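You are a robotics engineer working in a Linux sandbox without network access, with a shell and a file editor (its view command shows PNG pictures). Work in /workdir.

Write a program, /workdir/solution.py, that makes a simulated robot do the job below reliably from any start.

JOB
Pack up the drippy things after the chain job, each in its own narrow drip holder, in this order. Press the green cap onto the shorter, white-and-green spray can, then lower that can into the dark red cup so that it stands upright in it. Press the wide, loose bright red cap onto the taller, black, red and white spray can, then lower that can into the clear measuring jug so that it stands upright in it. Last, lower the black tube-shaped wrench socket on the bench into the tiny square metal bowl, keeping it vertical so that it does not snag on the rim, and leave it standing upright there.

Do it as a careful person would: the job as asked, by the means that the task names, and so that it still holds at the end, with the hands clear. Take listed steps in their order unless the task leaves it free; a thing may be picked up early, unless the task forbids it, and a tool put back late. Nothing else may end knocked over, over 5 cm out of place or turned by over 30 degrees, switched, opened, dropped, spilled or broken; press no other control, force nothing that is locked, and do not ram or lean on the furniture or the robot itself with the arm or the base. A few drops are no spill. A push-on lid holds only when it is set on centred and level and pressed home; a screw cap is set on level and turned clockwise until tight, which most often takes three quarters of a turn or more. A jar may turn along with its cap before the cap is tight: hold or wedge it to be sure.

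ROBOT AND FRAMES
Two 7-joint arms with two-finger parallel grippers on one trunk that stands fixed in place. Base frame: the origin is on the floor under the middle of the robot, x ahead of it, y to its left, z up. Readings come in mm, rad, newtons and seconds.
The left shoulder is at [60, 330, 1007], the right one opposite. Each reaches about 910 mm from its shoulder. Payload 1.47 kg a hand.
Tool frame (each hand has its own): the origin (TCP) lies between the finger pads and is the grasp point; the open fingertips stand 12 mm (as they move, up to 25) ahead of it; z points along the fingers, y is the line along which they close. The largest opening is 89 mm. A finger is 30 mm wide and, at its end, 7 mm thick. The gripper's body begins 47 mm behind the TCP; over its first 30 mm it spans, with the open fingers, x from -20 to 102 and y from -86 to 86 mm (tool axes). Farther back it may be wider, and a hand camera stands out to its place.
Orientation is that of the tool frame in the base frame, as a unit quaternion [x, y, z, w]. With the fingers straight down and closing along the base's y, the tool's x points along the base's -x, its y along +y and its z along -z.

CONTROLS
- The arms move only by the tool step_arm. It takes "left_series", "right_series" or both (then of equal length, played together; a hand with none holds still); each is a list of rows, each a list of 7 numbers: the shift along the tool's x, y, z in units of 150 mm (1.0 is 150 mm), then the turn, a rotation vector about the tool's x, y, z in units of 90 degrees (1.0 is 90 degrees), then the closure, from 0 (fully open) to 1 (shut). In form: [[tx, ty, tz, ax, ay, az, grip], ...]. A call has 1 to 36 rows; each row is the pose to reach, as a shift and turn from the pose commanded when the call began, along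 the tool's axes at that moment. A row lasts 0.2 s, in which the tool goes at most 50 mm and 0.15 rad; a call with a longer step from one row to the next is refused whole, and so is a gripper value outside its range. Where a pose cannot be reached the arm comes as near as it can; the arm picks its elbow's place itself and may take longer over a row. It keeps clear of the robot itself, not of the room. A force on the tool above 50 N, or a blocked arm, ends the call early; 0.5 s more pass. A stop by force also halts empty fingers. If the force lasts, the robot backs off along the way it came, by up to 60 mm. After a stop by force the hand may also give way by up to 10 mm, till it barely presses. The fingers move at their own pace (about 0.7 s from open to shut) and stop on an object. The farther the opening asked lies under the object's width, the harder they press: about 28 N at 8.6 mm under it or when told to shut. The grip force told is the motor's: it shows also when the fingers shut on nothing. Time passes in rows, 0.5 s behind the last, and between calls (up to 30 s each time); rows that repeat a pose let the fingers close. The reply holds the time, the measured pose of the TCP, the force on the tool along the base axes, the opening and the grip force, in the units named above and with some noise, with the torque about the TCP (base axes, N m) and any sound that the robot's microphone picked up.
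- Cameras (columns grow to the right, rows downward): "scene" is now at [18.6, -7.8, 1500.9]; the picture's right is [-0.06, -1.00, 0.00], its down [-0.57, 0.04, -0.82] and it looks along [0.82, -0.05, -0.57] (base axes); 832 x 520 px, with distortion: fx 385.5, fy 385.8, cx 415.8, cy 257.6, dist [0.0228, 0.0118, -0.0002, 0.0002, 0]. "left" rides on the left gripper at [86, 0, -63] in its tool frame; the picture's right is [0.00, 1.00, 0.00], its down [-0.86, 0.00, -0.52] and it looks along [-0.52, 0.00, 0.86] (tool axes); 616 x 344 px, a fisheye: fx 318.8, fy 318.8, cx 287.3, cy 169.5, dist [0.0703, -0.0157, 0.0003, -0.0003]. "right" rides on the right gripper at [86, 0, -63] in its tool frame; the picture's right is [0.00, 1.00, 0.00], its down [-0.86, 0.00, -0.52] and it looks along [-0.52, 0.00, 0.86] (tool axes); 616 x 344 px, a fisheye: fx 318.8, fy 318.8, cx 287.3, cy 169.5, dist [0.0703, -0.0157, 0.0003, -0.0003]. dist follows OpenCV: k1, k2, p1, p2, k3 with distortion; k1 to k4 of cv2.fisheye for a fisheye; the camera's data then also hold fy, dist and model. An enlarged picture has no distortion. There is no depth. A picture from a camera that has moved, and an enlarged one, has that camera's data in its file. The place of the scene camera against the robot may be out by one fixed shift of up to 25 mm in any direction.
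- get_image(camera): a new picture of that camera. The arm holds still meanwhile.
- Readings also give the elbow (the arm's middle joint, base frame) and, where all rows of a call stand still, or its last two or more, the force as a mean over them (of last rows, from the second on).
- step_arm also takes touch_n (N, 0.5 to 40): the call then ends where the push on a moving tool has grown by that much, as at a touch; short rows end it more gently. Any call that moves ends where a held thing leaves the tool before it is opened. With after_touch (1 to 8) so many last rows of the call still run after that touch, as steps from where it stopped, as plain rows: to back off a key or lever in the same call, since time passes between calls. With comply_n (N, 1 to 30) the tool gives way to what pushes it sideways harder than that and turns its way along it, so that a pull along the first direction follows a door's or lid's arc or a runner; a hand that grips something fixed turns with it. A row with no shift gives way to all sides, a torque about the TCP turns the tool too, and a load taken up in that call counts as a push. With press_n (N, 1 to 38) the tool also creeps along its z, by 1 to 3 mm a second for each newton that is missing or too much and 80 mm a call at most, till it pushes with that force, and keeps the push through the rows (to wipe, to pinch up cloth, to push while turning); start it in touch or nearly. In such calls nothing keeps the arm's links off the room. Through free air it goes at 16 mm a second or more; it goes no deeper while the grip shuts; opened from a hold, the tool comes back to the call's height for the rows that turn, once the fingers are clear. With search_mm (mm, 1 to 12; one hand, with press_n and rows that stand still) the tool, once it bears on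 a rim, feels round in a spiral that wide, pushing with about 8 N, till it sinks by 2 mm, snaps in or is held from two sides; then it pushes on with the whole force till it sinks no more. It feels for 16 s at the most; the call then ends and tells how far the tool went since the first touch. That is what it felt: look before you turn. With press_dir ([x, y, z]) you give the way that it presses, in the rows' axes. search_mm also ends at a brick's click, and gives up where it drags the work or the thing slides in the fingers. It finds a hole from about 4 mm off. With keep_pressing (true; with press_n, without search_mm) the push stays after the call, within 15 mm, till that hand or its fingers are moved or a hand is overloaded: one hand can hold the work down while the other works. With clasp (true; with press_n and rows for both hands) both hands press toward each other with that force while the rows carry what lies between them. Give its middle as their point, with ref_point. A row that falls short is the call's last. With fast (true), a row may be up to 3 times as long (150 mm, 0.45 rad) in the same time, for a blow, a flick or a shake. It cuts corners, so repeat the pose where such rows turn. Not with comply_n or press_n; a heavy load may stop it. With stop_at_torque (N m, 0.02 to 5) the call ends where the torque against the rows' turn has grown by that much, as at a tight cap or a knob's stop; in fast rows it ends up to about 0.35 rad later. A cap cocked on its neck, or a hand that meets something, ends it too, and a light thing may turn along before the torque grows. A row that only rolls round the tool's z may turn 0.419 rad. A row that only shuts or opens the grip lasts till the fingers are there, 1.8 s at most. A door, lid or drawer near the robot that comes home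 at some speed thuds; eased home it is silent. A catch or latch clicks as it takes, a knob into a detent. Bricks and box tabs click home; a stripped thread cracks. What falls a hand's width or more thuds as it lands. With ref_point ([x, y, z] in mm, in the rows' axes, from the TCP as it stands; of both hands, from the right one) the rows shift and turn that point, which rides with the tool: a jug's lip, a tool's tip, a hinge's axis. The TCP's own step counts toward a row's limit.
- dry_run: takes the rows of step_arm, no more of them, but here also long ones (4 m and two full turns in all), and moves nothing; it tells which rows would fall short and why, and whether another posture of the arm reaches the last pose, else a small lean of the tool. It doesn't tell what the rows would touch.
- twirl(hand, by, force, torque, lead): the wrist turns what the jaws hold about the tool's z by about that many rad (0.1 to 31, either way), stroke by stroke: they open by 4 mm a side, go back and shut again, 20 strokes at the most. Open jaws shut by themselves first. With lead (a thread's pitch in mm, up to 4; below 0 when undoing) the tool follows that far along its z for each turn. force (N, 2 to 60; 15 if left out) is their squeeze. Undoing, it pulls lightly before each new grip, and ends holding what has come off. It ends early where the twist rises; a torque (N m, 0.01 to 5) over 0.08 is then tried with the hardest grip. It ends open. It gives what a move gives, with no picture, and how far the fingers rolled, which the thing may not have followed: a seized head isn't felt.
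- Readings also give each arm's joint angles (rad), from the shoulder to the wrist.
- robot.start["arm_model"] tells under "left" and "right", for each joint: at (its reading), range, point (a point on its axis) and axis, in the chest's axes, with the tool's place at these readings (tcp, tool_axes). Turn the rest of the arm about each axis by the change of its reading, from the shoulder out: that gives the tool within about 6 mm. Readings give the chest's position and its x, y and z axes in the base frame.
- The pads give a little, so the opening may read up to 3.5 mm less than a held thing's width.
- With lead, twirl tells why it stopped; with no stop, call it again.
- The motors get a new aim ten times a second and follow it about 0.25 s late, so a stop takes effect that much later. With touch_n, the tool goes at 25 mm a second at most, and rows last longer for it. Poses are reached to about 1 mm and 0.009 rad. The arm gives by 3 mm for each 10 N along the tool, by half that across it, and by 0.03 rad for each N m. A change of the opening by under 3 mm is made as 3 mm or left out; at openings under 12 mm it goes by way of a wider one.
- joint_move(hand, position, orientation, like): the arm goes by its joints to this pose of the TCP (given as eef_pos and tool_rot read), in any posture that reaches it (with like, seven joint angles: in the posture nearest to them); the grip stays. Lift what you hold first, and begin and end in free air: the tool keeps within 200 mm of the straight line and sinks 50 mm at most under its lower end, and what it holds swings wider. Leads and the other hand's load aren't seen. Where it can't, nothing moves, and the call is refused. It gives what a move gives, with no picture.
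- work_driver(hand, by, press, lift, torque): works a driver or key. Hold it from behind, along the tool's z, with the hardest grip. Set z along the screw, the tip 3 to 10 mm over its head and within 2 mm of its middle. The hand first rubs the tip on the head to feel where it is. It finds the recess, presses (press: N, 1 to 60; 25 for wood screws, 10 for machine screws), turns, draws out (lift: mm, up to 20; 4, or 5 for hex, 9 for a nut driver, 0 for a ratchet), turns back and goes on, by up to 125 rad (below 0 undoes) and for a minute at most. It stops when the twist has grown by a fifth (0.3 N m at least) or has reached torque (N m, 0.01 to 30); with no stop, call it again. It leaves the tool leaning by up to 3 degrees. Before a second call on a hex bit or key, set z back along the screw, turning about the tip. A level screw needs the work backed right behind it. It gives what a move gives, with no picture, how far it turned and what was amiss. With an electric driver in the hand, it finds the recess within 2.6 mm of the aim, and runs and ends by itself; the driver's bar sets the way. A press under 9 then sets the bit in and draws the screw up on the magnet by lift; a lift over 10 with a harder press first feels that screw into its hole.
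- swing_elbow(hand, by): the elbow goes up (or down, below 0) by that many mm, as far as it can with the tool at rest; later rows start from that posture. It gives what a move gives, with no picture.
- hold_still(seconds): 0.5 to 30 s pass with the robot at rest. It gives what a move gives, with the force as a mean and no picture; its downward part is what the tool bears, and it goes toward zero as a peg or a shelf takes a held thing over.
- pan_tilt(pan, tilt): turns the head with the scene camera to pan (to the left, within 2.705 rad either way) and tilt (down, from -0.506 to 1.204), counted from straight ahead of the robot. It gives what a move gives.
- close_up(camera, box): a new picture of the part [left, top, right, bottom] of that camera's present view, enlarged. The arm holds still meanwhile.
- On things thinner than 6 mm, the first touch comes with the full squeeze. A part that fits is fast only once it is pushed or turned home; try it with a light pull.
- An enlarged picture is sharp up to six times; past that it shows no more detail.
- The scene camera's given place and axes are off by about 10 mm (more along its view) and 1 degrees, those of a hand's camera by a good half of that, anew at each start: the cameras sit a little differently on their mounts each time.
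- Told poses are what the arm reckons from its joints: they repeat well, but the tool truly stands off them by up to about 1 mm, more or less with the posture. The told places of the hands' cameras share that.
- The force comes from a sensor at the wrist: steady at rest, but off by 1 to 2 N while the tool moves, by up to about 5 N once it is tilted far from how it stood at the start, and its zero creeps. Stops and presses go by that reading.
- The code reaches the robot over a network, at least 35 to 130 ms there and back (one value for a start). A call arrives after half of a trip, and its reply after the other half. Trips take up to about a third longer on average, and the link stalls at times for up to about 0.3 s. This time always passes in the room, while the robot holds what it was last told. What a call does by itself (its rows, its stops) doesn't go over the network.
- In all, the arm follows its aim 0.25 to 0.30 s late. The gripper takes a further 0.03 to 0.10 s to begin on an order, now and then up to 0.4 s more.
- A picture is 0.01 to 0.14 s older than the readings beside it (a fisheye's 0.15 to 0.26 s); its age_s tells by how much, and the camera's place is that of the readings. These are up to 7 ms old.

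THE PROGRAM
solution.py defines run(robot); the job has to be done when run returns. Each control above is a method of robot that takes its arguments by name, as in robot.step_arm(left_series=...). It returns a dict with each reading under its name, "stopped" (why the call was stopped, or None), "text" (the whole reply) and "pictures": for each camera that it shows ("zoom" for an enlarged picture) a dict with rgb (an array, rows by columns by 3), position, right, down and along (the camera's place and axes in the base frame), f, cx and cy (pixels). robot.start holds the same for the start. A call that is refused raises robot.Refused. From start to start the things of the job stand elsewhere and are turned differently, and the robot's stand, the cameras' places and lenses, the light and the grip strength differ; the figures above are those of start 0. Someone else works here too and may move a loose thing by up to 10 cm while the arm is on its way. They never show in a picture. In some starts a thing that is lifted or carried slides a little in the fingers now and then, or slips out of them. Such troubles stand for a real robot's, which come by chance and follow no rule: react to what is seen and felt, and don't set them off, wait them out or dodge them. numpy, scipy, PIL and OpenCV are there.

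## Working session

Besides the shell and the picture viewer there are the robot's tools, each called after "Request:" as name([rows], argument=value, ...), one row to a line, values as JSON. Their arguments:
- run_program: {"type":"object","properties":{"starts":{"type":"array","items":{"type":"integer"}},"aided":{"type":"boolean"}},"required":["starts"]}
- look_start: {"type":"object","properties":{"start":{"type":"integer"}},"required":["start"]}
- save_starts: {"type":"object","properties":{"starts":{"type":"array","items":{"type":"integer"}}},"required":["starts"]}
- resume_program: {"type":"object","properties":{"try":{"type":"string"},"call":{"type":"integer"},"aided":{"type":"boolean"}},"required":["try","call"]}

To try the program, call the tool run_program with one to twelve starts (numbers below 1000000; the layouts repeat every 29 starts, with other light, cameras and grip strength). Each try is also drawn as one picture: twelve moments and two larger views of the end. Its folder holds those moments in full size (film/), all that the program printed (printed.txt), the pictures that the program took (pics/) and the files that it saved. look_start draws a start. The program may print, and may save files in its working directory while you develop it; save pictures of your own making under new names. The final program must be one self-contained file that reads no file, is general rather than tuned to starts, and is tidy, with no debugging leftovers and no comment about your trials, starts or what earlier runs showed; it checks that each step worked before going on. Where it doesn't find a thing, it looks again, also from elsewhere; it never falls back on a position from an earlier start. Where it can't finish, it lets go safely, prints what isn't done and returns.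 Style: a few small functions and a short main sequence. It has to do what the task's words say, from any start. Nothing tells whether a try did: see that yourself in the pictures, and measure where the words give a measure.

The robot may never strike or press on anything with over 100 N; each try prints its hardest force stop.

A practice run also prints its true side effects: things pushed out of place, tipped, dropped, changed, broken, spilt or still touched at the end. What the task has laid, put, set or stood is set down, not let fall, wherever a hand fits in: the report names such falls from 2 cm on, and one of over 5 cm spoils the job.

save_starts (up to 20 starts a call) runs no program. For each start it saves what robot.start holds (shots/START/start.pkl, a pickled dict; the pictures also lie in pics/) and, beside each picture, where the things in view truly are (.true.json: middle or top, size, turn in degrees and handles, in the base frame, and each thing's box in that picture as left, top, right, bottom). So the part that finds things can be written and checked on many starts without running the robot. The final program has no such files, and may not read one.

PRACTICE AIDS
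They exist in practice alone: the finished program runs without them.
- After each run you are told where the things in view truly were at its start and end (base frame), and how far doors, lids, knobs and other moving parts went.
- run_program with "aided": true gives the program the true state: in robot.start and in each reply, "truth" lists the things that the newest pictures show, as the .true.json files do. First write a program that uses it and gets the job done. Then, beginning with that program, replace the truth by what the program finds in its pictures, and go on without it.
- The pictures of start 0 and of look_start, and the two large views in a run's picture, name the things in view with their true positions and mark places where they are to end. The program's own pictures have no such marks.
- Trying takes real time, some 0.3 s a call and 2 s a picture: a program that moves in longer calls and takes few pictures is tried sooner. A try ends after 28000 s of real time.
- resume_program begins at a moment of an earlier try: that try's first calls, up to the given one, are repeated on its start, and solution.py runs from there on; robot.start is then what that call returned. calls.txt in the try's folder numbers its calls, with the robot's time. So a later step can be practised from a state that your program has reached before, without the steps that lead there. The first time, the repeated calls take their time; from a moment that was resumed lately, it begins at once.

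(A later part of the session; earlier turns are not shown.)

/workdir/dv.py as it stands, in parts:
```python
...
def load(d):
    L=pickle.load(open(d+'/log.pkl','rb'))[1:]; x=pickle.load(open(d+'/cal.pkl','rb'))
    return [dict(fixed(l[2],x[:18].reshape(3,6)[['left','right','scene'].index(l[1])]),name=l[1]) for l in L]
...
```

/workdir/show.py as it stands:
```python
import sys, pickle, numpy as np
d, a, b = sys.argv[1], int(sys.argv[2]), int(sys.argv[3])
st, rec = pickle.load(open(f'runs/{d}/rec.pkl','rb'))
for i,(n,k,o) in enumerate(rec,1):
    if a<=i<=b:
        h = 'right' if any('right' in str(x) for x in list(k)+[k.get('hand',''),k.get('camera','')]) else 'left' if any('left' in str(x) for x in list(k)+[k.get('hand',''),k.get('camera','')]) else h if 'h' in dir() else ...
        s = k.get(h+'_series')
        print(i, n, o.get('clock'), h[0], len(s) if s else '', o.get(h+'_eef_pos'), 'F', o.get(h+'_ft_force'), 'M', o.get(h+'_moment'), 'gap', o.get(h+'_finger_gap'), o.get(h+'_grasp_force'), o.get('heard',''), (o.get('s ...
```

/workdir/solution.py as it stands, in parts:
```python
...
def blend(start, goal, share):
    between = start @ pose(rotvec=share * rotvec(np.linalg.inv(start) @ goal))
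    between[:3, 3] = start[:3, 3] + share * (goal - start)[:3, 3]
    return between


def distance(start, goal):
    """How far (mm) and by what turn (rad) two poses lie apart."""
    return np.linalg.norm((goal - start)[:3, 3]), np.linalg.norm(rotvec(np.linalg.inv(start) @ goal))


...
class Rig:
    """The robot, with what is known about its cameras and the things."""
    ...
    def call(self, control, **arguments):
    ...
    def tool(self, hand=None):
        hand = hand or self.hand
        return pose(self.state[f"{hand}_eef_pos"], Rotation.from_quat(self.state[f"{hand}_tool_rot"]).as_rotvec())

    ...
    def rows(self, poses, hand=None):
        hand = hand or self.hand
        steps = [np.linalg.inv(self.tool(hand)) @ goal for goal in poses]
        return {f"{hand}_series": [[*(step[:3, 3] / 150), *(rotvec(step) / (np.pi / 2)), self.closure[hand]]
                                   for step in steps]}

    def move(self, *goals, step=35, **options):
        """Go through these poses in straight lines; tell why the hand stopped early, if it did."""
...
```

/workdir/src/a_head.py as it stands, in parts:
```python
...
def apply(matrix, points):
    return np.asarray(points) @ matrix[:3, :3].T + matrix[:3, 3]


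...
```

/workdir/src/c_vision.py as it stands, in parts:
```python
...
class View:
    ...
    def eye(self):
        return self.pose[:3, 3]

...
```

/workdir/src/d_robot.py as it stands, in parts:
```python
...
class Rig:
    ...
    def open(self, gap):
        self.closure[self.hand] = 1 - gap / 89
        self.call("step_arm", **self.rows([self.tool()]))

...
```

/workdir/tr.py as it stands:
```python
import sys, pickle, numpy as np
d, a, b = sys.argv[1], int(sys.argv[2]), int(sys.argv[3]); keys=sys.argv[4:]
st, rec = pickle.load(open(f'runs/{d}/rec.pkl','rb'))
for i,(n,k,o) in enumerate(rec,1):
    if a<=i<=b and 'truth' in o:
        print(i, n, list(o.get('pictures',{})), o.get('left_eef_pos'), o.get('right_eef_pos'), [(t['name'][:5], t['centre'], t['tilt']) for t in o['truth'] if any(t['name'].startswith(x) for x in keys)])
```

```bash
cd /workdir; python3 show.py 019_start21 74 101 | cut -c1-150; python3 - <<'E'
import pickle
st,rec=pickle.load(open('runs/019_start21/rec.pkl','rb'))
for i in (78,93,105):
    n,k,o=rec[i-1]; print(i,n,list(o.keys()),o['text'][:600])
print(rec[97][2]['text'][:900])
for i in (89,94,98): print(rec[i-1][2]['left_eef_pos'],rec[i-1][2]['left_tool_rot'])
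E
cat pre.py; cat exp_head.py | head -40
```

```text
74 close_up None l  None F None M None gap None None  
75 close_up None l  None F None M None gap None None  
76 close_up None l  None F None M None gap None None  
77 dry_run None l 36 None F None M None gap None None  
78 step_arm 126.3 l 1 [399.5, 560.2, 1199.7] F [-0.3, -0.2, -1.2] M [0.02, -0.12, 0.02] gap 80.7 0.2  
79 step_arm 130.8 l 19 [496.7, 176.7, 1047.2] F [0.2, -0.9, -1.6] M [0.01, -0.18, 0.13] gap 80.7 0.1  
80 hold_still 131.9 l  [496.5, 176.5, 1047.5] F [0.2, -1.4, -1.9] M [0.02, -0.2, 0.17] gap 80.7 0.1  
81 get_image None l  None F None M None gap None None  
82 close_up None l  None F None M None gap None None  
83 step_arm 134.3 l 7 [568.5, 150.5, 1030.5] F [-0.1, -1.6, -1.8] M [0.05, -0.22, 0.21] gap 80.7 0.0  
84 hold_still 135.4 l  [568.3, 150.7, 1030.5] F [-0.1, -1.3, -1.9] M [0.01, -0.22, 0.17] gap 80.7 0.1  
85 get_image None l  None F None M None gap None None  
86 close_up None l  None F None M None gap None None  
87 step_arm 138.8 l 7 [569.0, 150.8, 968.7] F [0.2, -1.5, -1.8] M [0.04, -0.2, 0.18] gap 80.7 0.0  
88 step_arm 140.5 l 1 [568.7, 150.0, 968.9] F [-0.1, -1.5, -1.6] M [0.04, -0.19, 0.22] gap 65.6 28.0  
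89 step_arm 141.8 l 3 [568.5, 150.7, 1014.1] F [0.2, -1.1, -4.7] M [0.01, -0.19, 0.13] gap 65.6 28.3  
90 hold_still 142.9 l  [568.4, 150.6, 1013.6] F [0.2, -1.4, -4.9] M [0.01, -0.21, 0.16] gap 65.6 27.3  
91 get_image None l  None F None M None gap None None  
92 close_up None l  None F None M None gap None None  
93 dry_run None l 17 None F None M None gap None None  
94 step_arm 146.4 l 8 [698.7, 144.0, 1027.8] F [0.0, -1.2, -4.5] M [0.03, -0.18, 0.17] gap 65.6 27.7  
95 hold_still 147.6 l  [698.4, 143.5, 1028.0] F [0.1, -1.3, -5.0] M [0.0, -0.22, 0.16] gap 65.6 27.5  
96 get_image None l  None F None M None gap None None  
97 close_up None l  None F None M None gap None None  
98 step_arm 151.9 l 11 [812.9, 101.8, 1026.4] F [0.5, -1.0, -4.5] M [0.02, -0.15, 0.12] gap 65.6 28.2  
99 step_arm 152.7 l 6 [813.2, 102.2, 1026.8] F [0.1, -1.3, -4.6] M [0.03, -0.17, 0.16] gap 65.6 27.8  
100 step_arm 153.5 l 6 [814.5, 103.3, 1025.5] F [-0.2, -1.5, -4.7] M [0.04, -0.19, 0.19] gap 65.6 27.8  
101 step_arm 154.3 l 6 [814.9, 104.0, 1026.5] F [0.2, -1.3, -5.0] M [0.0, -0.2, 0.15] gap 65.6 27.5  
78 step_arm ['stopped', 'text', 'clock', 'left_eef_pos', 'left_tool_rot', 'left_ft_force', 'left_mean force', 'left_moment', 'left_finger_gap', 'left_grasp_force', 'left_joint angles', 'left_elbow', 'right_eef_pos', 'right_tool_rot', 'right_ft_force', 'right_mean force', 'right_moment', 'right_finger_gap', 'right_grasp_force', 'right_joint angles', 'right_elbow', "left joints allow a turn about the tool's z of", 'chest position', 'chest axes', 'head pan, tilt', 'truth', 'pictures'] clock: 126.3
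left_eef_pos: [399.5, 560.2, 1199.7]
left_tool_rot: [0.963, 0.002, 0.268, 0.001]
left_ft_force: [-0.3, -0.2, -1.2]
left_mean force: [-0.41, -0.26, -1.11]
left_moment: [0.02, -0.12, 0.02]
left_finger_gap: 80.7
left_grasp_force: 0.2
left_joint angles: [-0.511, -0.52, -0.194, 2.03, 0.262, 1.21, -0.737]
left_elbow: [-33.1, 288.9, 1287.2]
right_eef_pos: [401.0, -559.2, 1200.1]
right_tool_rot: [0.964, 0.002, 0.267, 0.002]
right_ft_force: [-0.2, 2.1, -0.3]
right_mean force: [-0.33, 1.98, -0.43]
right_moment: [-0.26, -0.07, -0.15]
right_finger_gap: 88.8
right_grasp_force: 0.1
right_joint 
93 dry_run ['stopped', 'text', 'every row is in reach', 'truth', 'pictures'] every row is in reach
105 dry_run ['stopped', 'text', 'left hand would fall short', 'truth', 'pictures'] left hand would fall short: row 2, 3, 4, 5, 6, 7 (row 2: joint 1 at its end (1 is at the shoulder); short by 19.0 mm and 0.0 rad; another posture of the arm reaches the last pose)
clock: 151.9
left_eef_pos: [812.9, 101.8, 1026.4]
left_tool_rot: [0.852, -0.15, 0.493, 0.087]
left_ft_force: [0.5, -1.0, -4.5]
left_moment: [0.02, -0.15, 0.12]
left_finger_gap: 65.6
left_grasp_force: 28.2
left_joint angles: [3.065, -1.203, -1.623, 0.806, 1.4, -0.833, -2.597]
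left_elbow: [338.1, 298.9, 1110.0]
left hand out of reach, approached as far as the arm can: row 7 (row 7: joint 1 at its end (1 is at the shoulder); short by 12.0 mm and 0.0 rad)
right_eef_pos: [401.1, -559.4, 1200.1]
right_tool_rot: [0.964, 0.002, 0.267, 0.002]
right_ft_force: [-0.1, 1.8, -0.6]
right_moment: [-0.23, -0.08, -0.12]
right_finger_gap: 88.8
right_grasp_force: 0.1
right_joint angles: [-0.515, -0.518, -0.187, 2.028, 0.26, 1.208, -0.742]
right_elbow: [-32.0, -288.8, 1286.9]
left joints allow a turn about the tool's z of: [0.524, -5.585]
chest position: [0.1, -0.2, 1006.9]
chest axes: [[1.0, 0.0, -0.0001], 
[568.5, 150.7, 1014.1] [0.853, -0.149, 0.493, 0.087]
[698.7, 144.0, 1027.8] [0.851, -0.15, 0.495, 0.089]
[812.9, 101.8, 1026.4] [0.852, -0.15, 0.493, 0.087]

_mk = make_things
def make_things():
    T = _mk()
    for can, cap, seam in (("short can", "green cap", 130), ("tall can", "red cap", 147.5))[:CAPPED]:
        T[can] = capped(T[can], T.pop(cap), seam); T[can].pose = pose((300, 0, BENCH))
    return T
def T(rig, name, h=None):
    for t in rig.state['truth']:
        if t['name'].startswith(name) and (h is None or int(t['size'][2]) == h):
            return np.array(t['centre'] + [t['tilt']])
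def say(rig, tag, r=None):
    h = rig.hand
    print(tag, rig.state['clock'], rig.state[h + '_eef_pos'], 'F', rig.state[h + '_ft_force'], 'can', T(rig, 'chain').astype(int).tolist(), (r or {}).get('heard', ''), str((r or {}).get('stopped') or '')[-60:-30])
```

```bash
cd /workdir; cat src/*.py > solution.py; cat >> solution.py <<'E'

def run(robot):
    rig = Rig(robot); rig.closure['left'] = 1.0
    def at(p):
        t = rig.tool().copy(); t[:3, 3] = p; return t
    def line(*goals):
        poses = []
        for start, goal in zip([rig.tool(), *goals], goals):
            count = int(distance(start, goal)[0] / 25) + 1
            poses += [blend(start, goal, (i + 1) / count) for i in range(count)]
        return poses
    def dry(tag):
        print(tag, np.round(rig.state['left_joint angles'], 2).tolist(), rig.state['left_elbow'], rig.state['left_eef_pos'])
        for way in ([(881, 86, 1029), (881, 86, 974)], [(699, 144, 1028), (881, 86, 1029), (881, 86, 974)], [(699, 144, 1028)]):
            print('   ', rig.call('dry_run', **rig.rows(line(*map(at, way))))['text'][:150])
    dry('as is')
    for by in (100, -20, -40, -60):
        r = rig.call('swing_elbow', hand='left', by=by); print([l for l in r['text'].split('\n') if 'elbow' in l and '_elbow' not in l], r['stopped'])
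        dry(f'swing {by}')
    for p in [(620, 148, 1028), (699, 144, 1028), (790, 115, 1028), (881, 86, 1029)]:
        rig.move(at(p)); print(np.round(rig.state['left_joint angles'], 2).tolist(), rig.state['left_elbow'], rig.state['left_eef_pos'])
E
head -5 runs/019_start21/calls.txt
```

```text
1 2.8 s joint_move
2 5.6 s joint_move
3 6.9 s pan_tilt
4 7.0 s get_image
5 7.9 s joint_move
```

Request:
resume_program(try="019_start21", call=90)

```text
start 21: the program ran to its end; ended at 154 s after 23 calls; force stops 0; side effects: lubricant can is still touched; lubricant can/cap is still touched; picture: runs/024_start21/film.png
truly, at the start (base frame, mm): chain lube can middle [573.0, 150.0, 901.0], turned 35.0 degrees; dark red parts cup middle [888.0, 76.0, 843.0], turned -167.0 degrees; spray can middle [606.0, -235.0, 909.0], turned 117.0 degrees; measuring jug middle [704.0, -95.0, 892.0], turned 0.0 degrees; extra-large impact socket middle [796.0, 51.0, 840.0], turned 161.0 degrees; float bowl middle [693.0, 256.0, 832.0], turned 82.0 degrees
truly, at the end (base frame, mm): chain lube can middle [817.0, 106.0, 962.0], turned 34.0 degrees; dark red parts cup middle [888.0, 76.0, 843.0], turned -167.0 degrees; spray can middle [606.0, -235.0, 909.0], turned 117.0 degrees; measuring jug middle [704.0, -95.0, 892.0], turned 0.0 degrees; extra-large impact socket middle [796.0, 51.0, 840.0], turned 161.0 degrees; float bowl middle [693.0, 256.0, 832.0], turned 82.0 degrees; lid middle [817.0, 106.0, 1034.0], turned -21.0 degrees; friction disc middle [878.0, 291.0, 828.0], turned 26.0 degrees; friction disc middle [878.0, 293.0, 825.0], turned 13.0 degrees; friction disc middle [878.0, 295.0, 822.0], turned 0.0 degrees; clutch hub middle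 [1018.0, 20.0, 837.0], turned 0.0 degrees; yellow wire brush middle [893.0, -89.0, 830.0], turned -8.0 degrees; green nylon brush middle [898.0, -134.0, 830.0], turned 1.0 degrees; clutch basket middle [1038.0, 305.0, 840.0], turned 0.0 degrees; clutch bolt middle [1139.0, 175.0, 828.0], turned -12.0 degrees; clutch spring middle [1153.0, 55.0, 835.0], turned 0.0 degrees
truly, parts that move: left workbench drawer slides from 0 (shut) to 545 (open) mm: 0 at the start, 0 to 0 on the way, 0 at the end
as is [1.42, -0.17, -0.95, 2.59, 0.42, -0.45, -0.44] [99.1, 354.9, 1300.8] [568.4, 150.7, 1013.5]
    every row is in reach
    every row is in reach
    every row is in reach
[] None
swing 100 [1.42, -0.17, -0.95, 2.59, 0.42, -0.45, -0.44] [99.1, 354.9, 1300.8] [568.4, 150.7, 1013.6]
    every row is in reach
    every row is in reach
    every row is in reach
[] None
swing -20 [1.9, -0.4, -1.28, 2.51, 0.87, -0.58, -0.97] [139.9, 407.0, 1283.2] [568.7, 150.6, 1013.2]
    every row is in reach
    every row is in reach
    every row is in reach
[] None
swing -40 [2.09, -0.66, -1.33, 2.45, 1.03, -0.79, -1.3] [188.0, 453.0, 1246.0] [568.4, 150.2, 1013.5]
    every row is in reach
    every row is in reach
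    every row is in reach
[] None
swing -60 [2.2, -0.94, -1.31, 2.4, 1.05, -1.02, -1.52] [236.0, 484.0, 1191.1] [568.6, 150.1, 1013.8]
    every row is in reach
    every row is in reach
    every row is in reach
[2.28, -0.91, -1.4, 2.19, 1.11, -0.92, -1.65] [246.8, 466.0, 1194.2] [620.5, 148.8, 1027.7]
[2.49, -0.91, -1.6, 1.85, 1.19, -0.78, -1.83] [276.1, 429.1, 1187.3] [698.3, 143.4, 1027.3]
[2.89, -1.02, -1.81, 1.17, 1.47, -0.72, -2.31] [322.1, 344.0, 1148.1] [790.5, 115.3, 1028.6]
[3.05, -1.2, -1.64, 0.82, 1.42, -0.81, -2.6] [338.1, 304.2, 1111.1] [815.2, 106.6, 1028.2]
```

```bash
cd /workdir; cat > ik.py <<'E'
import pickle,sys,glob,numpy as np
from scipy.spatial.transform import Rotation as R
np.set_printoptions(precision=2,suppress=True,linewidth=200)
def rod(ax,a):
    K=np.array([[0,-ax[2],ax[1]],[ax[2],0,-ax[0]],[-ax[1],ax[0],0]]); return np.eye(3)+np.sin(a)*K+(1-np.cos(a))*K@K
class Arm:
    def __init__(s,m,chest):
        s.p=np.array(m['point'],float)+chest; s.ax=np.array(m['axis'],float); s.ax/=np.linalg.norm(s.ax,axis=1,keepdims=True); s.at=np.array(m['at']); s.rng=np.array(m['range'])
        s.tcp=np.array(m['tcp'])+chest; s.R=R.from_matrix(np.array(m['tool_axes']).T).as_matrix()
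    def fk(s,q):
        Rr=np.eye(3); t=np.zeros(3); P=[];A=[]
        for i in range(7):
            P.append(Rr@s.p[i]+t); A.append(Rr@s.ax[i]); M=rod(s.ax[i],q[i]-s.at[i]); t=Rr@(s.p[i]-M@s.p[i])+t; Rr=Rr@M
        x=Rr@s.tcp+t; P=np.array(P);A=np.array(A)
        return x,Rr@s.R,np.vstack([np.cross(A,x-P).T/1000,A.T]),P
    def to(s,q,x,Rg,lam=0.02,W=None,k=0,it=4,rest=None):
        W=np.ones(7) if W is None else W
        for _ in range(it):
            p,Rr,J,_p=s.fk(q); E=Rg@Rr.T
            e=np.r_[(x-p)/1000,0.5*np.array([E[2,1]-E[1,2],E[0,2]-E[2,0],E[1,0]-E[0,1]])]
            Jp=(W[:,None]*J.T)@np.linalg.inv(J@(W[:,None]*J.T)+lam**2*np.eye(6)); dq=Jp@e
            if k: dq+=(np.eye(7)-np.linalg.pinv(J)@J)@(k*(rest-q))
            q=np.clip(q+dq*min(1,0.3/np.abs(dq).max()),*s.rng.T)
        return q,np.linalg.norm(e[:3])*1000
def tool(o,h): return np.array(o[h+'_eef_pos']),R.from_quat(o[h+'_tool_rot'])
def moves(run):
    st,rec=pickle.load(open(run+'/rec.pkl','rb')); cur=dict(st); out=[]
    for i,(n,k,o) in enumerate(rec,1):
        for h in ('left','right'):
            if n=='step_arm' and h+'_series' in k and not o['stopped'] and 'press_n' not in k:
                p,r=tool(cur,h); rows=np.array(k[h+'_series'])
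                out.append((i,h,np.array(cur[h+'_joint angles']),np.array(o[h+'_joint angles']),[(p+r.apply(a[:3]*150),(r*R.from_rotvec(a[3:6]*np.pi/2)).as_matrix()) for a in rows]))
            if n=='joint_move' and k['hand']==h: out.append((i,h,None,np.array(o[h+'_joint angles']),None))
        cur.update(o)
    return {h:Arm(st['arm_model'][h],np.array(st['chest position'])) for h in ('left','right')},out
if __name__=='__main__':
    data=[moves(r) for r in sorted(glob.glob('runs/019_start*'))[:6]]
    for name,kw in [('plain',{}),('lam.05',dict(lam=.05)),('lam.005',dict(lam=.005)),('k.01',dict(k=.01,rest=np.zeros(7))),('W',dict(W=np.array([.5,.5,1,1,2,2,2]))),('W2',dict(W=np.array([2,2,1,1,.5,.5,.5])))]:
        E=[]
        for arms,ms in data:
            for i,h,q0,q1,poses in ms:
                if q0 is None or len(poses)<6: continue
                q=q0
                for x,Rg in poses: q,e=arms[h].to(q,x,Rg,**kw)
                E.append(np.abs(q-q1).max())
        print(name,len(E),np.percentile(E,[50,75,90,97]))
E
time python3 ik.py
```

```text
plain 271 [0.02 0.03 0.04 0.07]
lam.05 271 [0.02 0.03 0.05 0.12]
lam.005 271 [0.02 0.03 0.04 0.09]
k.01 271 [0.13 0.2  0.28 0.43]
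W 271 [0.04 0.13 0.22 0.74]
W2 271 [0.07 0.19 0.36 0.56]
real	0m13.561s
user	0m13.614s
sys	0m0.044s
```

```bash
cd /workdir; cat > ik2.py <<'E'
from ik import *
runs=sorted(glob.glob('runs/019_start*')+glob.glob('runs/015_start*')+glob.glob('runs/011_start*')+glob.glob('runs/023_start*'))
data=[(r,*moves(r)) for r in runs]
hx=lambda h:np.array([400,560*(1 if h=='left' else -1),1200.]); HR=R.from_euler('ZYX',[0,-31,180],degrees=True).as_matrix()
for like in eval(sys.argv[1]):
    bad=[];marg=[];low=[];jerk=[];el=[]
    for r,arms,ms in data:
        home={h:arms[h].to(np.array(like,float),hx(h),HR,it=40)[0] for h in arms}
        q=dict(home); seg=None
        for i,h,q0,q1,poses in ms:
            if q0 is None: q[h]=home[h]; continue
            worst=0;m=9;j=0;mi=0
            for x,Rg in poses:
                qq,e=arms[h].to(q[h],x,Rg,it=5); j=max(j,np.abs(qq-q[h]).max()); q[h]=qq; worst=max(worst,e)
                mm=np.minimum(qq-arms[h].rng[:,0],arms[h].rng[:,1]-qq)
                if mm.min()<m: m,mi=mm.min(),mm.argmin()+1
            marg.append(m); jerk.append(j); P=arms[h].fk(q[h])[3]; el.append(P[3]*(1,1 if h=='left' else -1,1))
            if m<0.03: bad.append((r[5:].replace('start',''),h[0],int(mi)))
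    print(like,'home',home['left'],arms['left'].fk(home['left'])[3][3].round(),'\n   margin pct',np.percentile(marg,[1,3,10]),'jerk>.5',int(np.sum(np.array(jerk)>.5)),'elbow z',np.percentile(np.array(el)[:,2],[0,5,50]),'y',np.percentile(np.array(el)[:,1],[0,5,50,100]),len(set(bad)),sorted(set(bad)),flush=True)
E
time python3 ik2.py "[[-0.5,-0.5,-0.2,2,0.3,1.2,-0.7],[-2,0.7,1.5,2,0.8,1.2,-1]]" & python3 ik2.py "[[-1.7,0.9,1.3,2,-0.8,1.2,0],[1.2,-0.7,-1.5,2,-0.5,1.2,-0.5]]"; wait
```

```text
[-0.5, -0.5, -0.2, 2, 0.3, 1.2, -0.7] home [-0.51 -0.52 -0.2   2.03  0.26  1.21 -0.74] [ -33.  290. 1287.] 
   margin pct [0.   0.   0.38] jerk>.5 31 elbow z [ 834.26 1172.88 1288.34] y [ 67.62 206.56 307.99 560.07] 19 [('011_7', 'l', 1), ('011_7', 'l', 3), ('011_7', 'r', 1), ('011_7', 'r', 3), ('011_8', 'l', 1), ('011_8', 'l', 3), ('011_8', 'r', 1), ('011_8', 'r', 3), ('015_10', 'l', 1), ('015_10', 'l', 3), ('015_10', 'r', 1), ('015_10', 'r', 3), ('015_16', 'l', 6), ('015_16', 'l', 7), ('019_21', 'l', 1), ('023_0', 'l', 7), ('023_22', 'l', 1), ('023_22', 'l', 3), ('023_22', 'l', 4)]
[-1.7, 0.9, 1.3, 2, -0.8, 1.2, 0] home [-2.53  0.94  2.4   2.   -0.56  1.33 -0.09] [ -95.  482. 1210.] 
   margin pct [0.   0.   0.01] jerk>.5 37 elbow z [ 831.73 1169.72 1284.3 ] y [ 33.87 189.04 339.75 611.72] 41 [('011_5', 'r', 3), ('011_7', 'l', 1), ('011_7', 'l', 3), ('011_7', 'r', 1), ('011_7', 'r', 3), ('011_8', 'l', 1), ('011_8', 'l', 3), ('011_8', 'r', 1), ('011_8', 'r', 3), ('015_10', 'l', 1), ('015_10', 'l', 3), ('015_10', 'r', 1), ('015_10', 'r', 3), ('015_11', 'r', 1), ('015_12', 'r', 3), ('015_13', 'l', 1), ('015_13', 'l', 3), ('015_13', 'l', 5), ('015_13', 'l', 7), ('015_15', 'l', 1), ('015_15', 'r', 1), ('015_15', 'r', 3), ('015_18', 'l', 1), ('015_18', 'l', 3), ('015_18', 'r', 1), ('015_19',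 'l', 3), ('015_20', 'r', 1), ('015_9', 'r', 1), ('019_13', 'l', 3), ('019_21', 'l', 3), ('019_22', 'l', 1), ('019_22', 'l', 3), ('023_1', 'l', 6), ('023_22', 'l', 1), ('023_22', 'l', 2), ('023_22', 'l', 3), ('023_22', 'r', 1), ('023_4', 'l', 1), ('023_4', 'l', 3), ('023_4', 'r', 1), ('023_5', 'r', 1)]
[-2, 0.7, 1.5, 2, 0.8, 1.2, -1] home [-3.05  0.66  2.58  2.03 -0.11  1.19 -0.45] [ -80.  370. 1266.] 
   margin pct [0. 0. 0.] jerk>.5 15 elbow z [ 831.73 1189.68 1288.91] y [ 71.93 218.92 326.82 569.67] 149 [('011_3', 'l', 1), ('011_3', 'l', 3), ('011_3', 'r', 1), ('011_3', 'r', 3), ('011_4', 'l', 1), ('011_4', 'l', 3), ('011_4', 'r', 1), ('011_4', 'r', 3), ('011_5', 'l', 1), ('011_5', 'l', 3), ('011_5', 'r', 1), ('011_5', 'r', 3), ('011_6', 'l', 1), ('011_6', 'l', 3), ('011_6', 'r', 1), ('011_6', 'r', 3), ('011_7', 'l', 1), ('011_7', 'l', 3), ('011_7', 'r', 1), ('011_7', 'r', 3), ('011_8', 'l', 1), ('011_8', 'l', 3), ('011_8', 'r', 1), ('011_8', 'r', 3), ('015_10', 'l', 1), ('015_10', 'l', 3), ('015_10', 'r', 1), ('015_10', 'r', 3), ('015_11', 'l', 1), ('015_11', 'l', 3), ('015_11', 'r', 1), ('015_11', 'r', 3), ('015_12', 'l', 1), ('015_12', 'l', 3), ('015_12', 'r', 1), ('015_12', 'r', 3), ('015_13', 'l', 1), ('015_13', 'l', 3), ('015_13', 'l', 5), ('015_13', 'l', 7), ('015_13', 'r', 1), ('015_13', 'r', 3), ('015_14', 'l', 1), ('015_14', 'l', 3), ('015_14', 'r', 1), ('015_14', 'r', 3), ('015_15', 'l', 1), ('015_15', 'l', 3), ('015_15', 'r', 1), ('015_15', 'r', 3), ('015_16', 'l', 1), ('015_16', 'l', 3), ('015_16', 'r', 1), ('015_16', 'r', 3), ('015_17', 'l', 1), ('015_17', 'l', 3), ('015_17', 'r', 1), ('015_17', 'r', 3), ('015_18', 'l', 1), ('015_18', 'l', 3), ('015_18', 'r', 1), ('015_18', 'r', 3), ('015_19', 'l', 1), ('015_19', 'l', 3), ('015_19', 'r', 1), ('015_19', 'r',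 3), ('015_20', 'l', 1), ('015_20', 'l', 3), ('015_20', 'r', 1), ('015_20', 'r', 3), ('015_9', 'l', 1), ('015_9', 'l', 3), ('015_9', 'r', 1), ('015_9', 'r', 3), ('019_0', 'l', 1), ('019_0', 'l', 3), ('019_0', 'r', 1), ('019_0', 'r', 3), ('019_1', 'l', 1), ('019_1', 'l', 3), ('019_1', 'r', 1), ('019_1', 'r', 3), ('019_13', 'l', 1), ('019_13', 'l', 3), ('019_13', 'l', 5), ('019_13', 'r', 1), ('019_13', 'r', 3), ('019_2', 'l', 1), ('019_2', 'l', 3), ('019_2', 'r', 1), ('019_2', 'r', 3), ('019_21', 'l', 1), ('019_21', 'l', 3), ('019_21', 'r', 1), ('019_21', 'r', 3), ('019_22', 'l', 1), ('019_22', 'l', 3), ('019_22', 'r', 1), ('019_22', 'r', 3), ('019_23', 'l', 1), ('019_23', 'l', 3), ('019_23', 'r', 1), ('019_23', 'r', 3), ('019_24', 'l', 1), ('019_24', 'l', 3), ('019_24', 'r', 1), ('019_24', 'r', 3), ('019_25', 'l', 1), ('019_25', 'l', 3), ('019_25', 'r', 1), ('019_25', 'r', 3), ('019_26', 'l', 1), ('019_26', 'l', 3), ('019_26', 'r', 1), ('019_26', 'r', 3), ('019_27', 'l', 1), ('019_27', 'l', 3), ('019_27', 'r', 1), ('019_27', 'r', 3), ('019_28', 'l', 1), ('019_28', 'l', 3), ('019_28', 'r', 1), ('019_28', 'r', 3), ('023_0', 'l', 1), ('023_0', 'l', 3), ('023_0', 'l', 7), ('023_0', 'r', 1), ('023_0', 'r', 3), ('023_1', 'l', 1), ('023_1', 'l', 3), ('023_1', 'r', 1), ('023_1', 'r', 3), ('023_22', 'l', 1), ('023_22', 'l', 2), ('023_22', 'l', 3), ('023_22', 'r', 1), ('023_22', 'r', 3), ('023_4', 'l', 1), ('023_4', 'l', 3), ('023_4', 'r', 1), ('023_4', 'r', 3), ('023_5', 'l', 1), ('023_5', 'l', 3), ('023_5', 'r', 1), ('023_5', 'r', 3), ('023_6', 'l', 1), ('023_6', 'l', 3), ('023_6', 'r', 1), ('023_6', 'r', 3)]
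[1.2, -0.7, -1.5, 2, -0.5, 1.2, -0.5] home [ 0.47 -0.85 -0.72  2.01 -0.44  1.27 -0.19] [ -97.  449. 1230.] 
   margin pct [0.   0.   0.49] jerk>.5 31 elbow z [ 872.96 1178.2  1285.85] y [ 72.79 195.43 329.89 610.92] 25 [('011_7', 'l', 1), ('011_7', 'l', 3), ('011_7', 'r', 1), ('011_7', 'r', 3), ('011_8', 'l', 1), ('011_8', 'l', 3), ('011_8', 'r', 1), ('011_8', 'r', 3), ('015_10', 'l', 1), ('015_10', 'l', 3), ('015_10', 'r', 1), ('015_10', 'r', 3), ('015_13', 'l', 5), ('015_13', 'l', 7), ('015_16', 'l', 3), ('019_13', 'l', 5), ('023_0', 'l', 1), ('023_1', 'l', 3), ('023_1', 'l', 7), ('023_22', 'l', 1), ('023_22', 'l', 3), ('023_22', 'l', 4), ('023_22', 'r', 3), ('023_4', 'l', 1), ('023_5', 'r', 1)]
real	0m57.104s
user	0m56.523s
sys	0m0.076s
```

```bash
cd /workdir; python3 - <<'E'
import glob,pickle,collections
C=collections.defaultdict(list)
for r in sorted(glob.glob('runs/*/rec.pkl')):
    try: st,rec=pickle.load(open(r,'rb'))
    except Exception as e: continue
    for i,(n,k,o) in enumerate(rec,1):
        if o.get('heard'): C[o['heard']].append((r.split('/')[1],i))
for k,v in C.items(): print(repr(k),len(v),v[:12] if 'snap' not in k else '')
st,rec=pickle.load(open('runs/023_start5/rec.pkl','rb')); print(rec[145][2]['text'][:700])
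E
python3 tr.py 023_start5 140 152 chain lid 2>&1 | cut -c1-220 | tail -14
```

```text
'snap' 115 
'thud, thud' 1 [('011_start7', 187)]
'thud' 18 [('015_start10', 184), ('015_start16', 145), ('015_start18', 52), ('020_start0', 251), ('020_start1', 353), ('020_start22', 263), ('020_start4', 249), ('020_start5', 280), ('022_start14', 281), ('022_start21', 96), ('022_start21', 277), ('022_start22', 99)]
'pop' 4 [('020_start22', 95), ('023_start22', 299), ('023_start22', 386), ('023_start5', 146)]
'thud, thud, thud' 1 [('020_start27', 263)]
clock: 230.0
left_eef_pos: [400.0, 559.2, 1199.7]
left_tool_rot: [0.963, 0.001, 0.269, -0.001]
left_ft_force: [0.6, 0.3, -0.2]
left_moment: [-0.03, 0.04, 0.0]
left_finger_gap: 80.9
left_grasp_force: 0.1
left_joint angles: [-0.51, -0.524, -0.192, 2.033, 0.258, 1.204, -0.735]
left_elbow: [-34.0, 289.0, 1287.2]
right_eef_pos: [656.1, -225.6, 1001.7]
right_tool_rot: [0.741, 0.551, 0.308, -0.229]
right_ft_force: [-1.5, 0.3, 0.6]
right_moment: [-0.1, -0.11, -0.17]
right_finger_gap: 65.5
right_grasp_force: 25.4
right_joint angles: [-0.026, 0.304, -0.045, 1.731, 0.904, 1.103, -1.777]
right_elbow: [198.0, -336.0, 1271.0]
right joints allow a turn about the tool's z of: [4.887, -1.222]
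chest position:
140 hold_still [] [399.9, 559.2, 1199.7] [656.4, -225.5, 983.4] [('chain', [675.0, -159.0, 853.0], 90), ('lid', [655.0, -228.0, 853.0], 90), ('lid', [590.0, -370.0, 846.0], 0)]
141 get_image ['right'] None None [('chain', [675.0, -159.0, 853.0], 90), ('lid', [655.0, -228.0, 853.0], 90), ('lid', [590.0, -370.0, 846.0], 0)]
142 close_up ['zoom'] None None [('chain', [675.0, -159.0, 853.0], 90), ('lid', [655.0, -228.0, 853.0], 90), ('lid', [590.0, -370.0, 846.0], 0)]
143 step_arm [] [399.8, 559.2, 1199.7] [656.1, -227.0, 854.2] [('chain', [675.0, -159.0, 853.0], 90), ('lid', [655.0, -228.0, 853.0], 90), ('lid', [590.0, -370.0, 846.0], 0)]
144 step_arm [] [399.9, 559.2, 1199.7] [656.2, -225.9, 854.3] [('chain', [675.0, -159.0, 853.0], 90), ('lid', [655.0, -228.0, 853.0], 90), ('lid', [590.0, -370.0, 846.0], 0)]
145 step_arm [] [399.9, 559.2, 1199.7] [656.2, -225.8, 854.6] [('chain', [676.0, -159.0, 853.0], 90), ('lid', [656.0, -228.0, 853.0], 90), ('lid', [590.0, -370.0, 846.0], 0)]
146 step_arm [] [400.0, 559.2, 1199.7] [656.1, -225.6, 1001.7] [('chain', [665.0, -204.0, 853.0], 90), ('lid', [657.0, -222.0, 1014.0], 48), ('lid', [590.0, -370.0, 846.0], 0)]
147 hold_still [] [399.9, 559.2, 1199.7] [656.1, -225.4, 1001.7] [('chain', [665.0, -204.0, 853.0], 90), ('lid', [657.0, -222.0, 1014.0], 48), ('lid', [590.0, -370.0, 846.0], 0)]
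148 get_image ['right'] None None [('chain', [665.0, -204.0, 853.0], 90), ('lid', [657.0, -222.0, 1014.0], 48), ('lid', [590.0, -370.0, 846.0], 0)]
149 close_up ['zoom'] None None [('chain', [665.0, -204.0, 853.0], 90), ('lid', [657.0, -222.0, 1014.0], 48), ('lid', [590.0, -370.0, 846.0], 0)]
150 step_arm [] [399.9, 559.2, 1199.7] [656.4, -226.5, 912.2] [('chain', [665.0, -204.0, 853.0], 90), ('lid', [658.0, -222.0, 925.0], 48), ('lid', [590.0, -370.0, 846.0], 0)]
151 step_arm [] [399.9, 559.2, 1199.7] [656.5, -225.6, 912.3] [('chain', [665.0, -204.0, 853.0], 90), ('lid', [647.0, -232.0, 924.0], 65), ('lid', [590.0, -370.0, 846.0], 0)]
152 step_arm [] [400.0, 559.2, 1199.7] [401.4, -561.4, 1202.0] [('chain', [665.0, -204.0, 853.0], 90), ('lid', [588.0, -380.0, 846.0], 0)]
```

```bash
cd /workdir; grep -E "plan |seat |TROUBLE|pop|snap|HARNESS|thud" runs/023_start22/log.txt | cut -c1-150 | sed -n 1,70p | awk -F'[][]' '$2>=250 && $2<=460'; echo; grep -E "plan |seat |TROUBLE|pop|snap|HARNESS|thud" runs/020_start22/log.txt | cut -c1-150 | head -12; for r in 021_start1 021_start5 021_start8 021_start14 021_start21 021_start22 022_start1 022_start14 022_start21 022_start22 022_start5 022_start6 023_start0 023_start1 023_start4 023_start5; do echo $r; grep -E "plan (short|tall) can \[[^]]*, 8[0-9][0-9]\.[0-9]\]" runs/$r/log.txt | cut -c1-100| head -4; done
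```

```text
[253] TROUBLE the short can has to be taken anew
[259] plan short can [649.2, 199.8, 966.8] left lean 68.0 yaw -10.0
[275] seat short can [881.7, 85.7, 824.0] up 1.0 lean 68.3 yaw -50.1
[283] TROUBLE the hand does not get there
[287] seat short can [881.8, 85.9, 824.0] up 1.0 lean 68.3 yaw 9.9
[299] step_arm t 385.0 left [881.1, 85.2, 1009.9] F [0.1, -1.6, -2.7] gap 65.3   the force on the tool changed by as much as was asked; the  pop []
[300] TROUBLE the short can has not come down on its seat
[304] seat short can [650.0, 200.0, 820.0] up 1.0 lean 71.9 yaw -20.1
[312] step_arm t 397.7 left [649.1, 199.8, 968.7] F [1.4, -1.9, 0.2] gap 81.6   snap []
[346] plan short can [648.4, 199.9, 968.5] left lean 60.0 yaw -10.0
[362] seat short can [885.4, 87.3, 824.0] up 1.0 lean 60.2 yaw -40.0
[370] TROUBLE the hand does not get there
[379] seat short can [600.0, 0.0, 820.0] up 1.0 lean 60.3 yaw -40.0
[386] step_arm t 484.8 left [598.6, -0.5, 968.4] F [1.0, -2.0, -2.2] gap 65.6   the force on the tool changed by as much as was asked; the  pop []
[387] step_arm t 485.8 left [598.7, -0.5, 968.7] F [1.0, -1.7, -0.3] gap 81.6   snap []
[387] TROUBLE the short can has to be taken anew
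[393] plan short can [599.0, -0.2, 969.6] left lean 53.0 yaw -30.0
[409] seat short can [885.7, 87.5, 824.0] up 1.0 lean 52.9 yaw -9.7
[434] plan red cap [540.4, -419.6, 850.2] right lean 30.0 yaw -10.0
[450] seat red cap [649.0, -528.0, 967.5] up 1.0 lean 29.8 yaw -20.0

[38] plan green cap [549.4, 301.0, 850.2] left lean 30.0 yaw -0.0
[54] seat green cap [610.6, 383.5, 950.0] up 1.0 lean 30.3 yaw 0.5
[70] step_arm t 106.9 left [610.5, 382.8, 980.2] F [-1.4, -1.2, 14.8] gap 65.9 16  snap []
[78] plan short can [607.2, 383.0, 969.6] left lean 53.0 yaw 10.0
[94] HARNESS drop short can [650.0, 300.0, 820.0] toward 76
[95] step_arm t 135.8 left [668.0, 368.5, 1007.4] F [0.7, -0.6, -2.9] gap 65.3   pop []
[97] step_arm t 138.8 left [666.5, 368.2, 971.7] F [0.7, -1.2, 0.2] gap 88.3   snap []
[98] TROUBLE the short can has left the fingers
[134] plan short can [726.5, 415.4, 850.7] left lean -0.0 yaw 61.8
[150] seat short can [650.0, 200.0, 820.0] up 1.0 lean 88.6 yaw -20.0
[164] plan short can [650.2, 212.7, 969.6] left lean 53.0 yaw -10.0
[180] seat short can [881.8, 86.4, 824.0] up 1.0 lean 53.3 yaw -20.1
021_start1
021_start5
021_start8
021_start14
021_start21
021_start22
022_start1
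[148] plan short can [664.8, 85.2, 852.3] right lean 15.0 yaw 52.0
022_start14
[149] plan short can [615.9, 211.1, 853.6] left lean 23.0 yaw -58.8
[316] plan tall can [704.0, -442.4, 848.3] right lean 0.0 yaw -63.9
022_start21
[133] plan short can [684.8, 80.8, 849.9] left lean 0.0 yaw 8.4
[314] plan tall can [579.4, -345.3, 849.6] right lean -0.0 yaw -114.4
022_start22
[135] plan short can [739.7, 373.1, 850.6] left lean 0.0 yaw 74.9
022_start5
022_start6
023_start0
[135] plan short can [696.9, 240.1, 849.9] left lean 0.0 yaw -87.2
[317] plan tall can [601.3, -409.4, 849.7] right lean -0.0 yaw -113.4
023_start1
[148] plan short can [664.9, 84.7, 849.4] left lean 0.0 yaw 50.9
[328] plan tall can [684.2, -331.4, 850.1] right lean 0.0 yaw -71.2
023_start4
[150] plan short can [662.3, 69.5, 849.8] left lean 0.0 yaw 36.7
[316] plan tall can [600.8, 49.7, 849.7] right lean 0.0 yaw 66.3
023_start5
[133] plan short can [656.2, -225.7, 854.2] right lean 45.0 yaw 73.3
[158] plan short can [657.1, -225.3, 855.1] right lean 45.0 yaw 73.6
```

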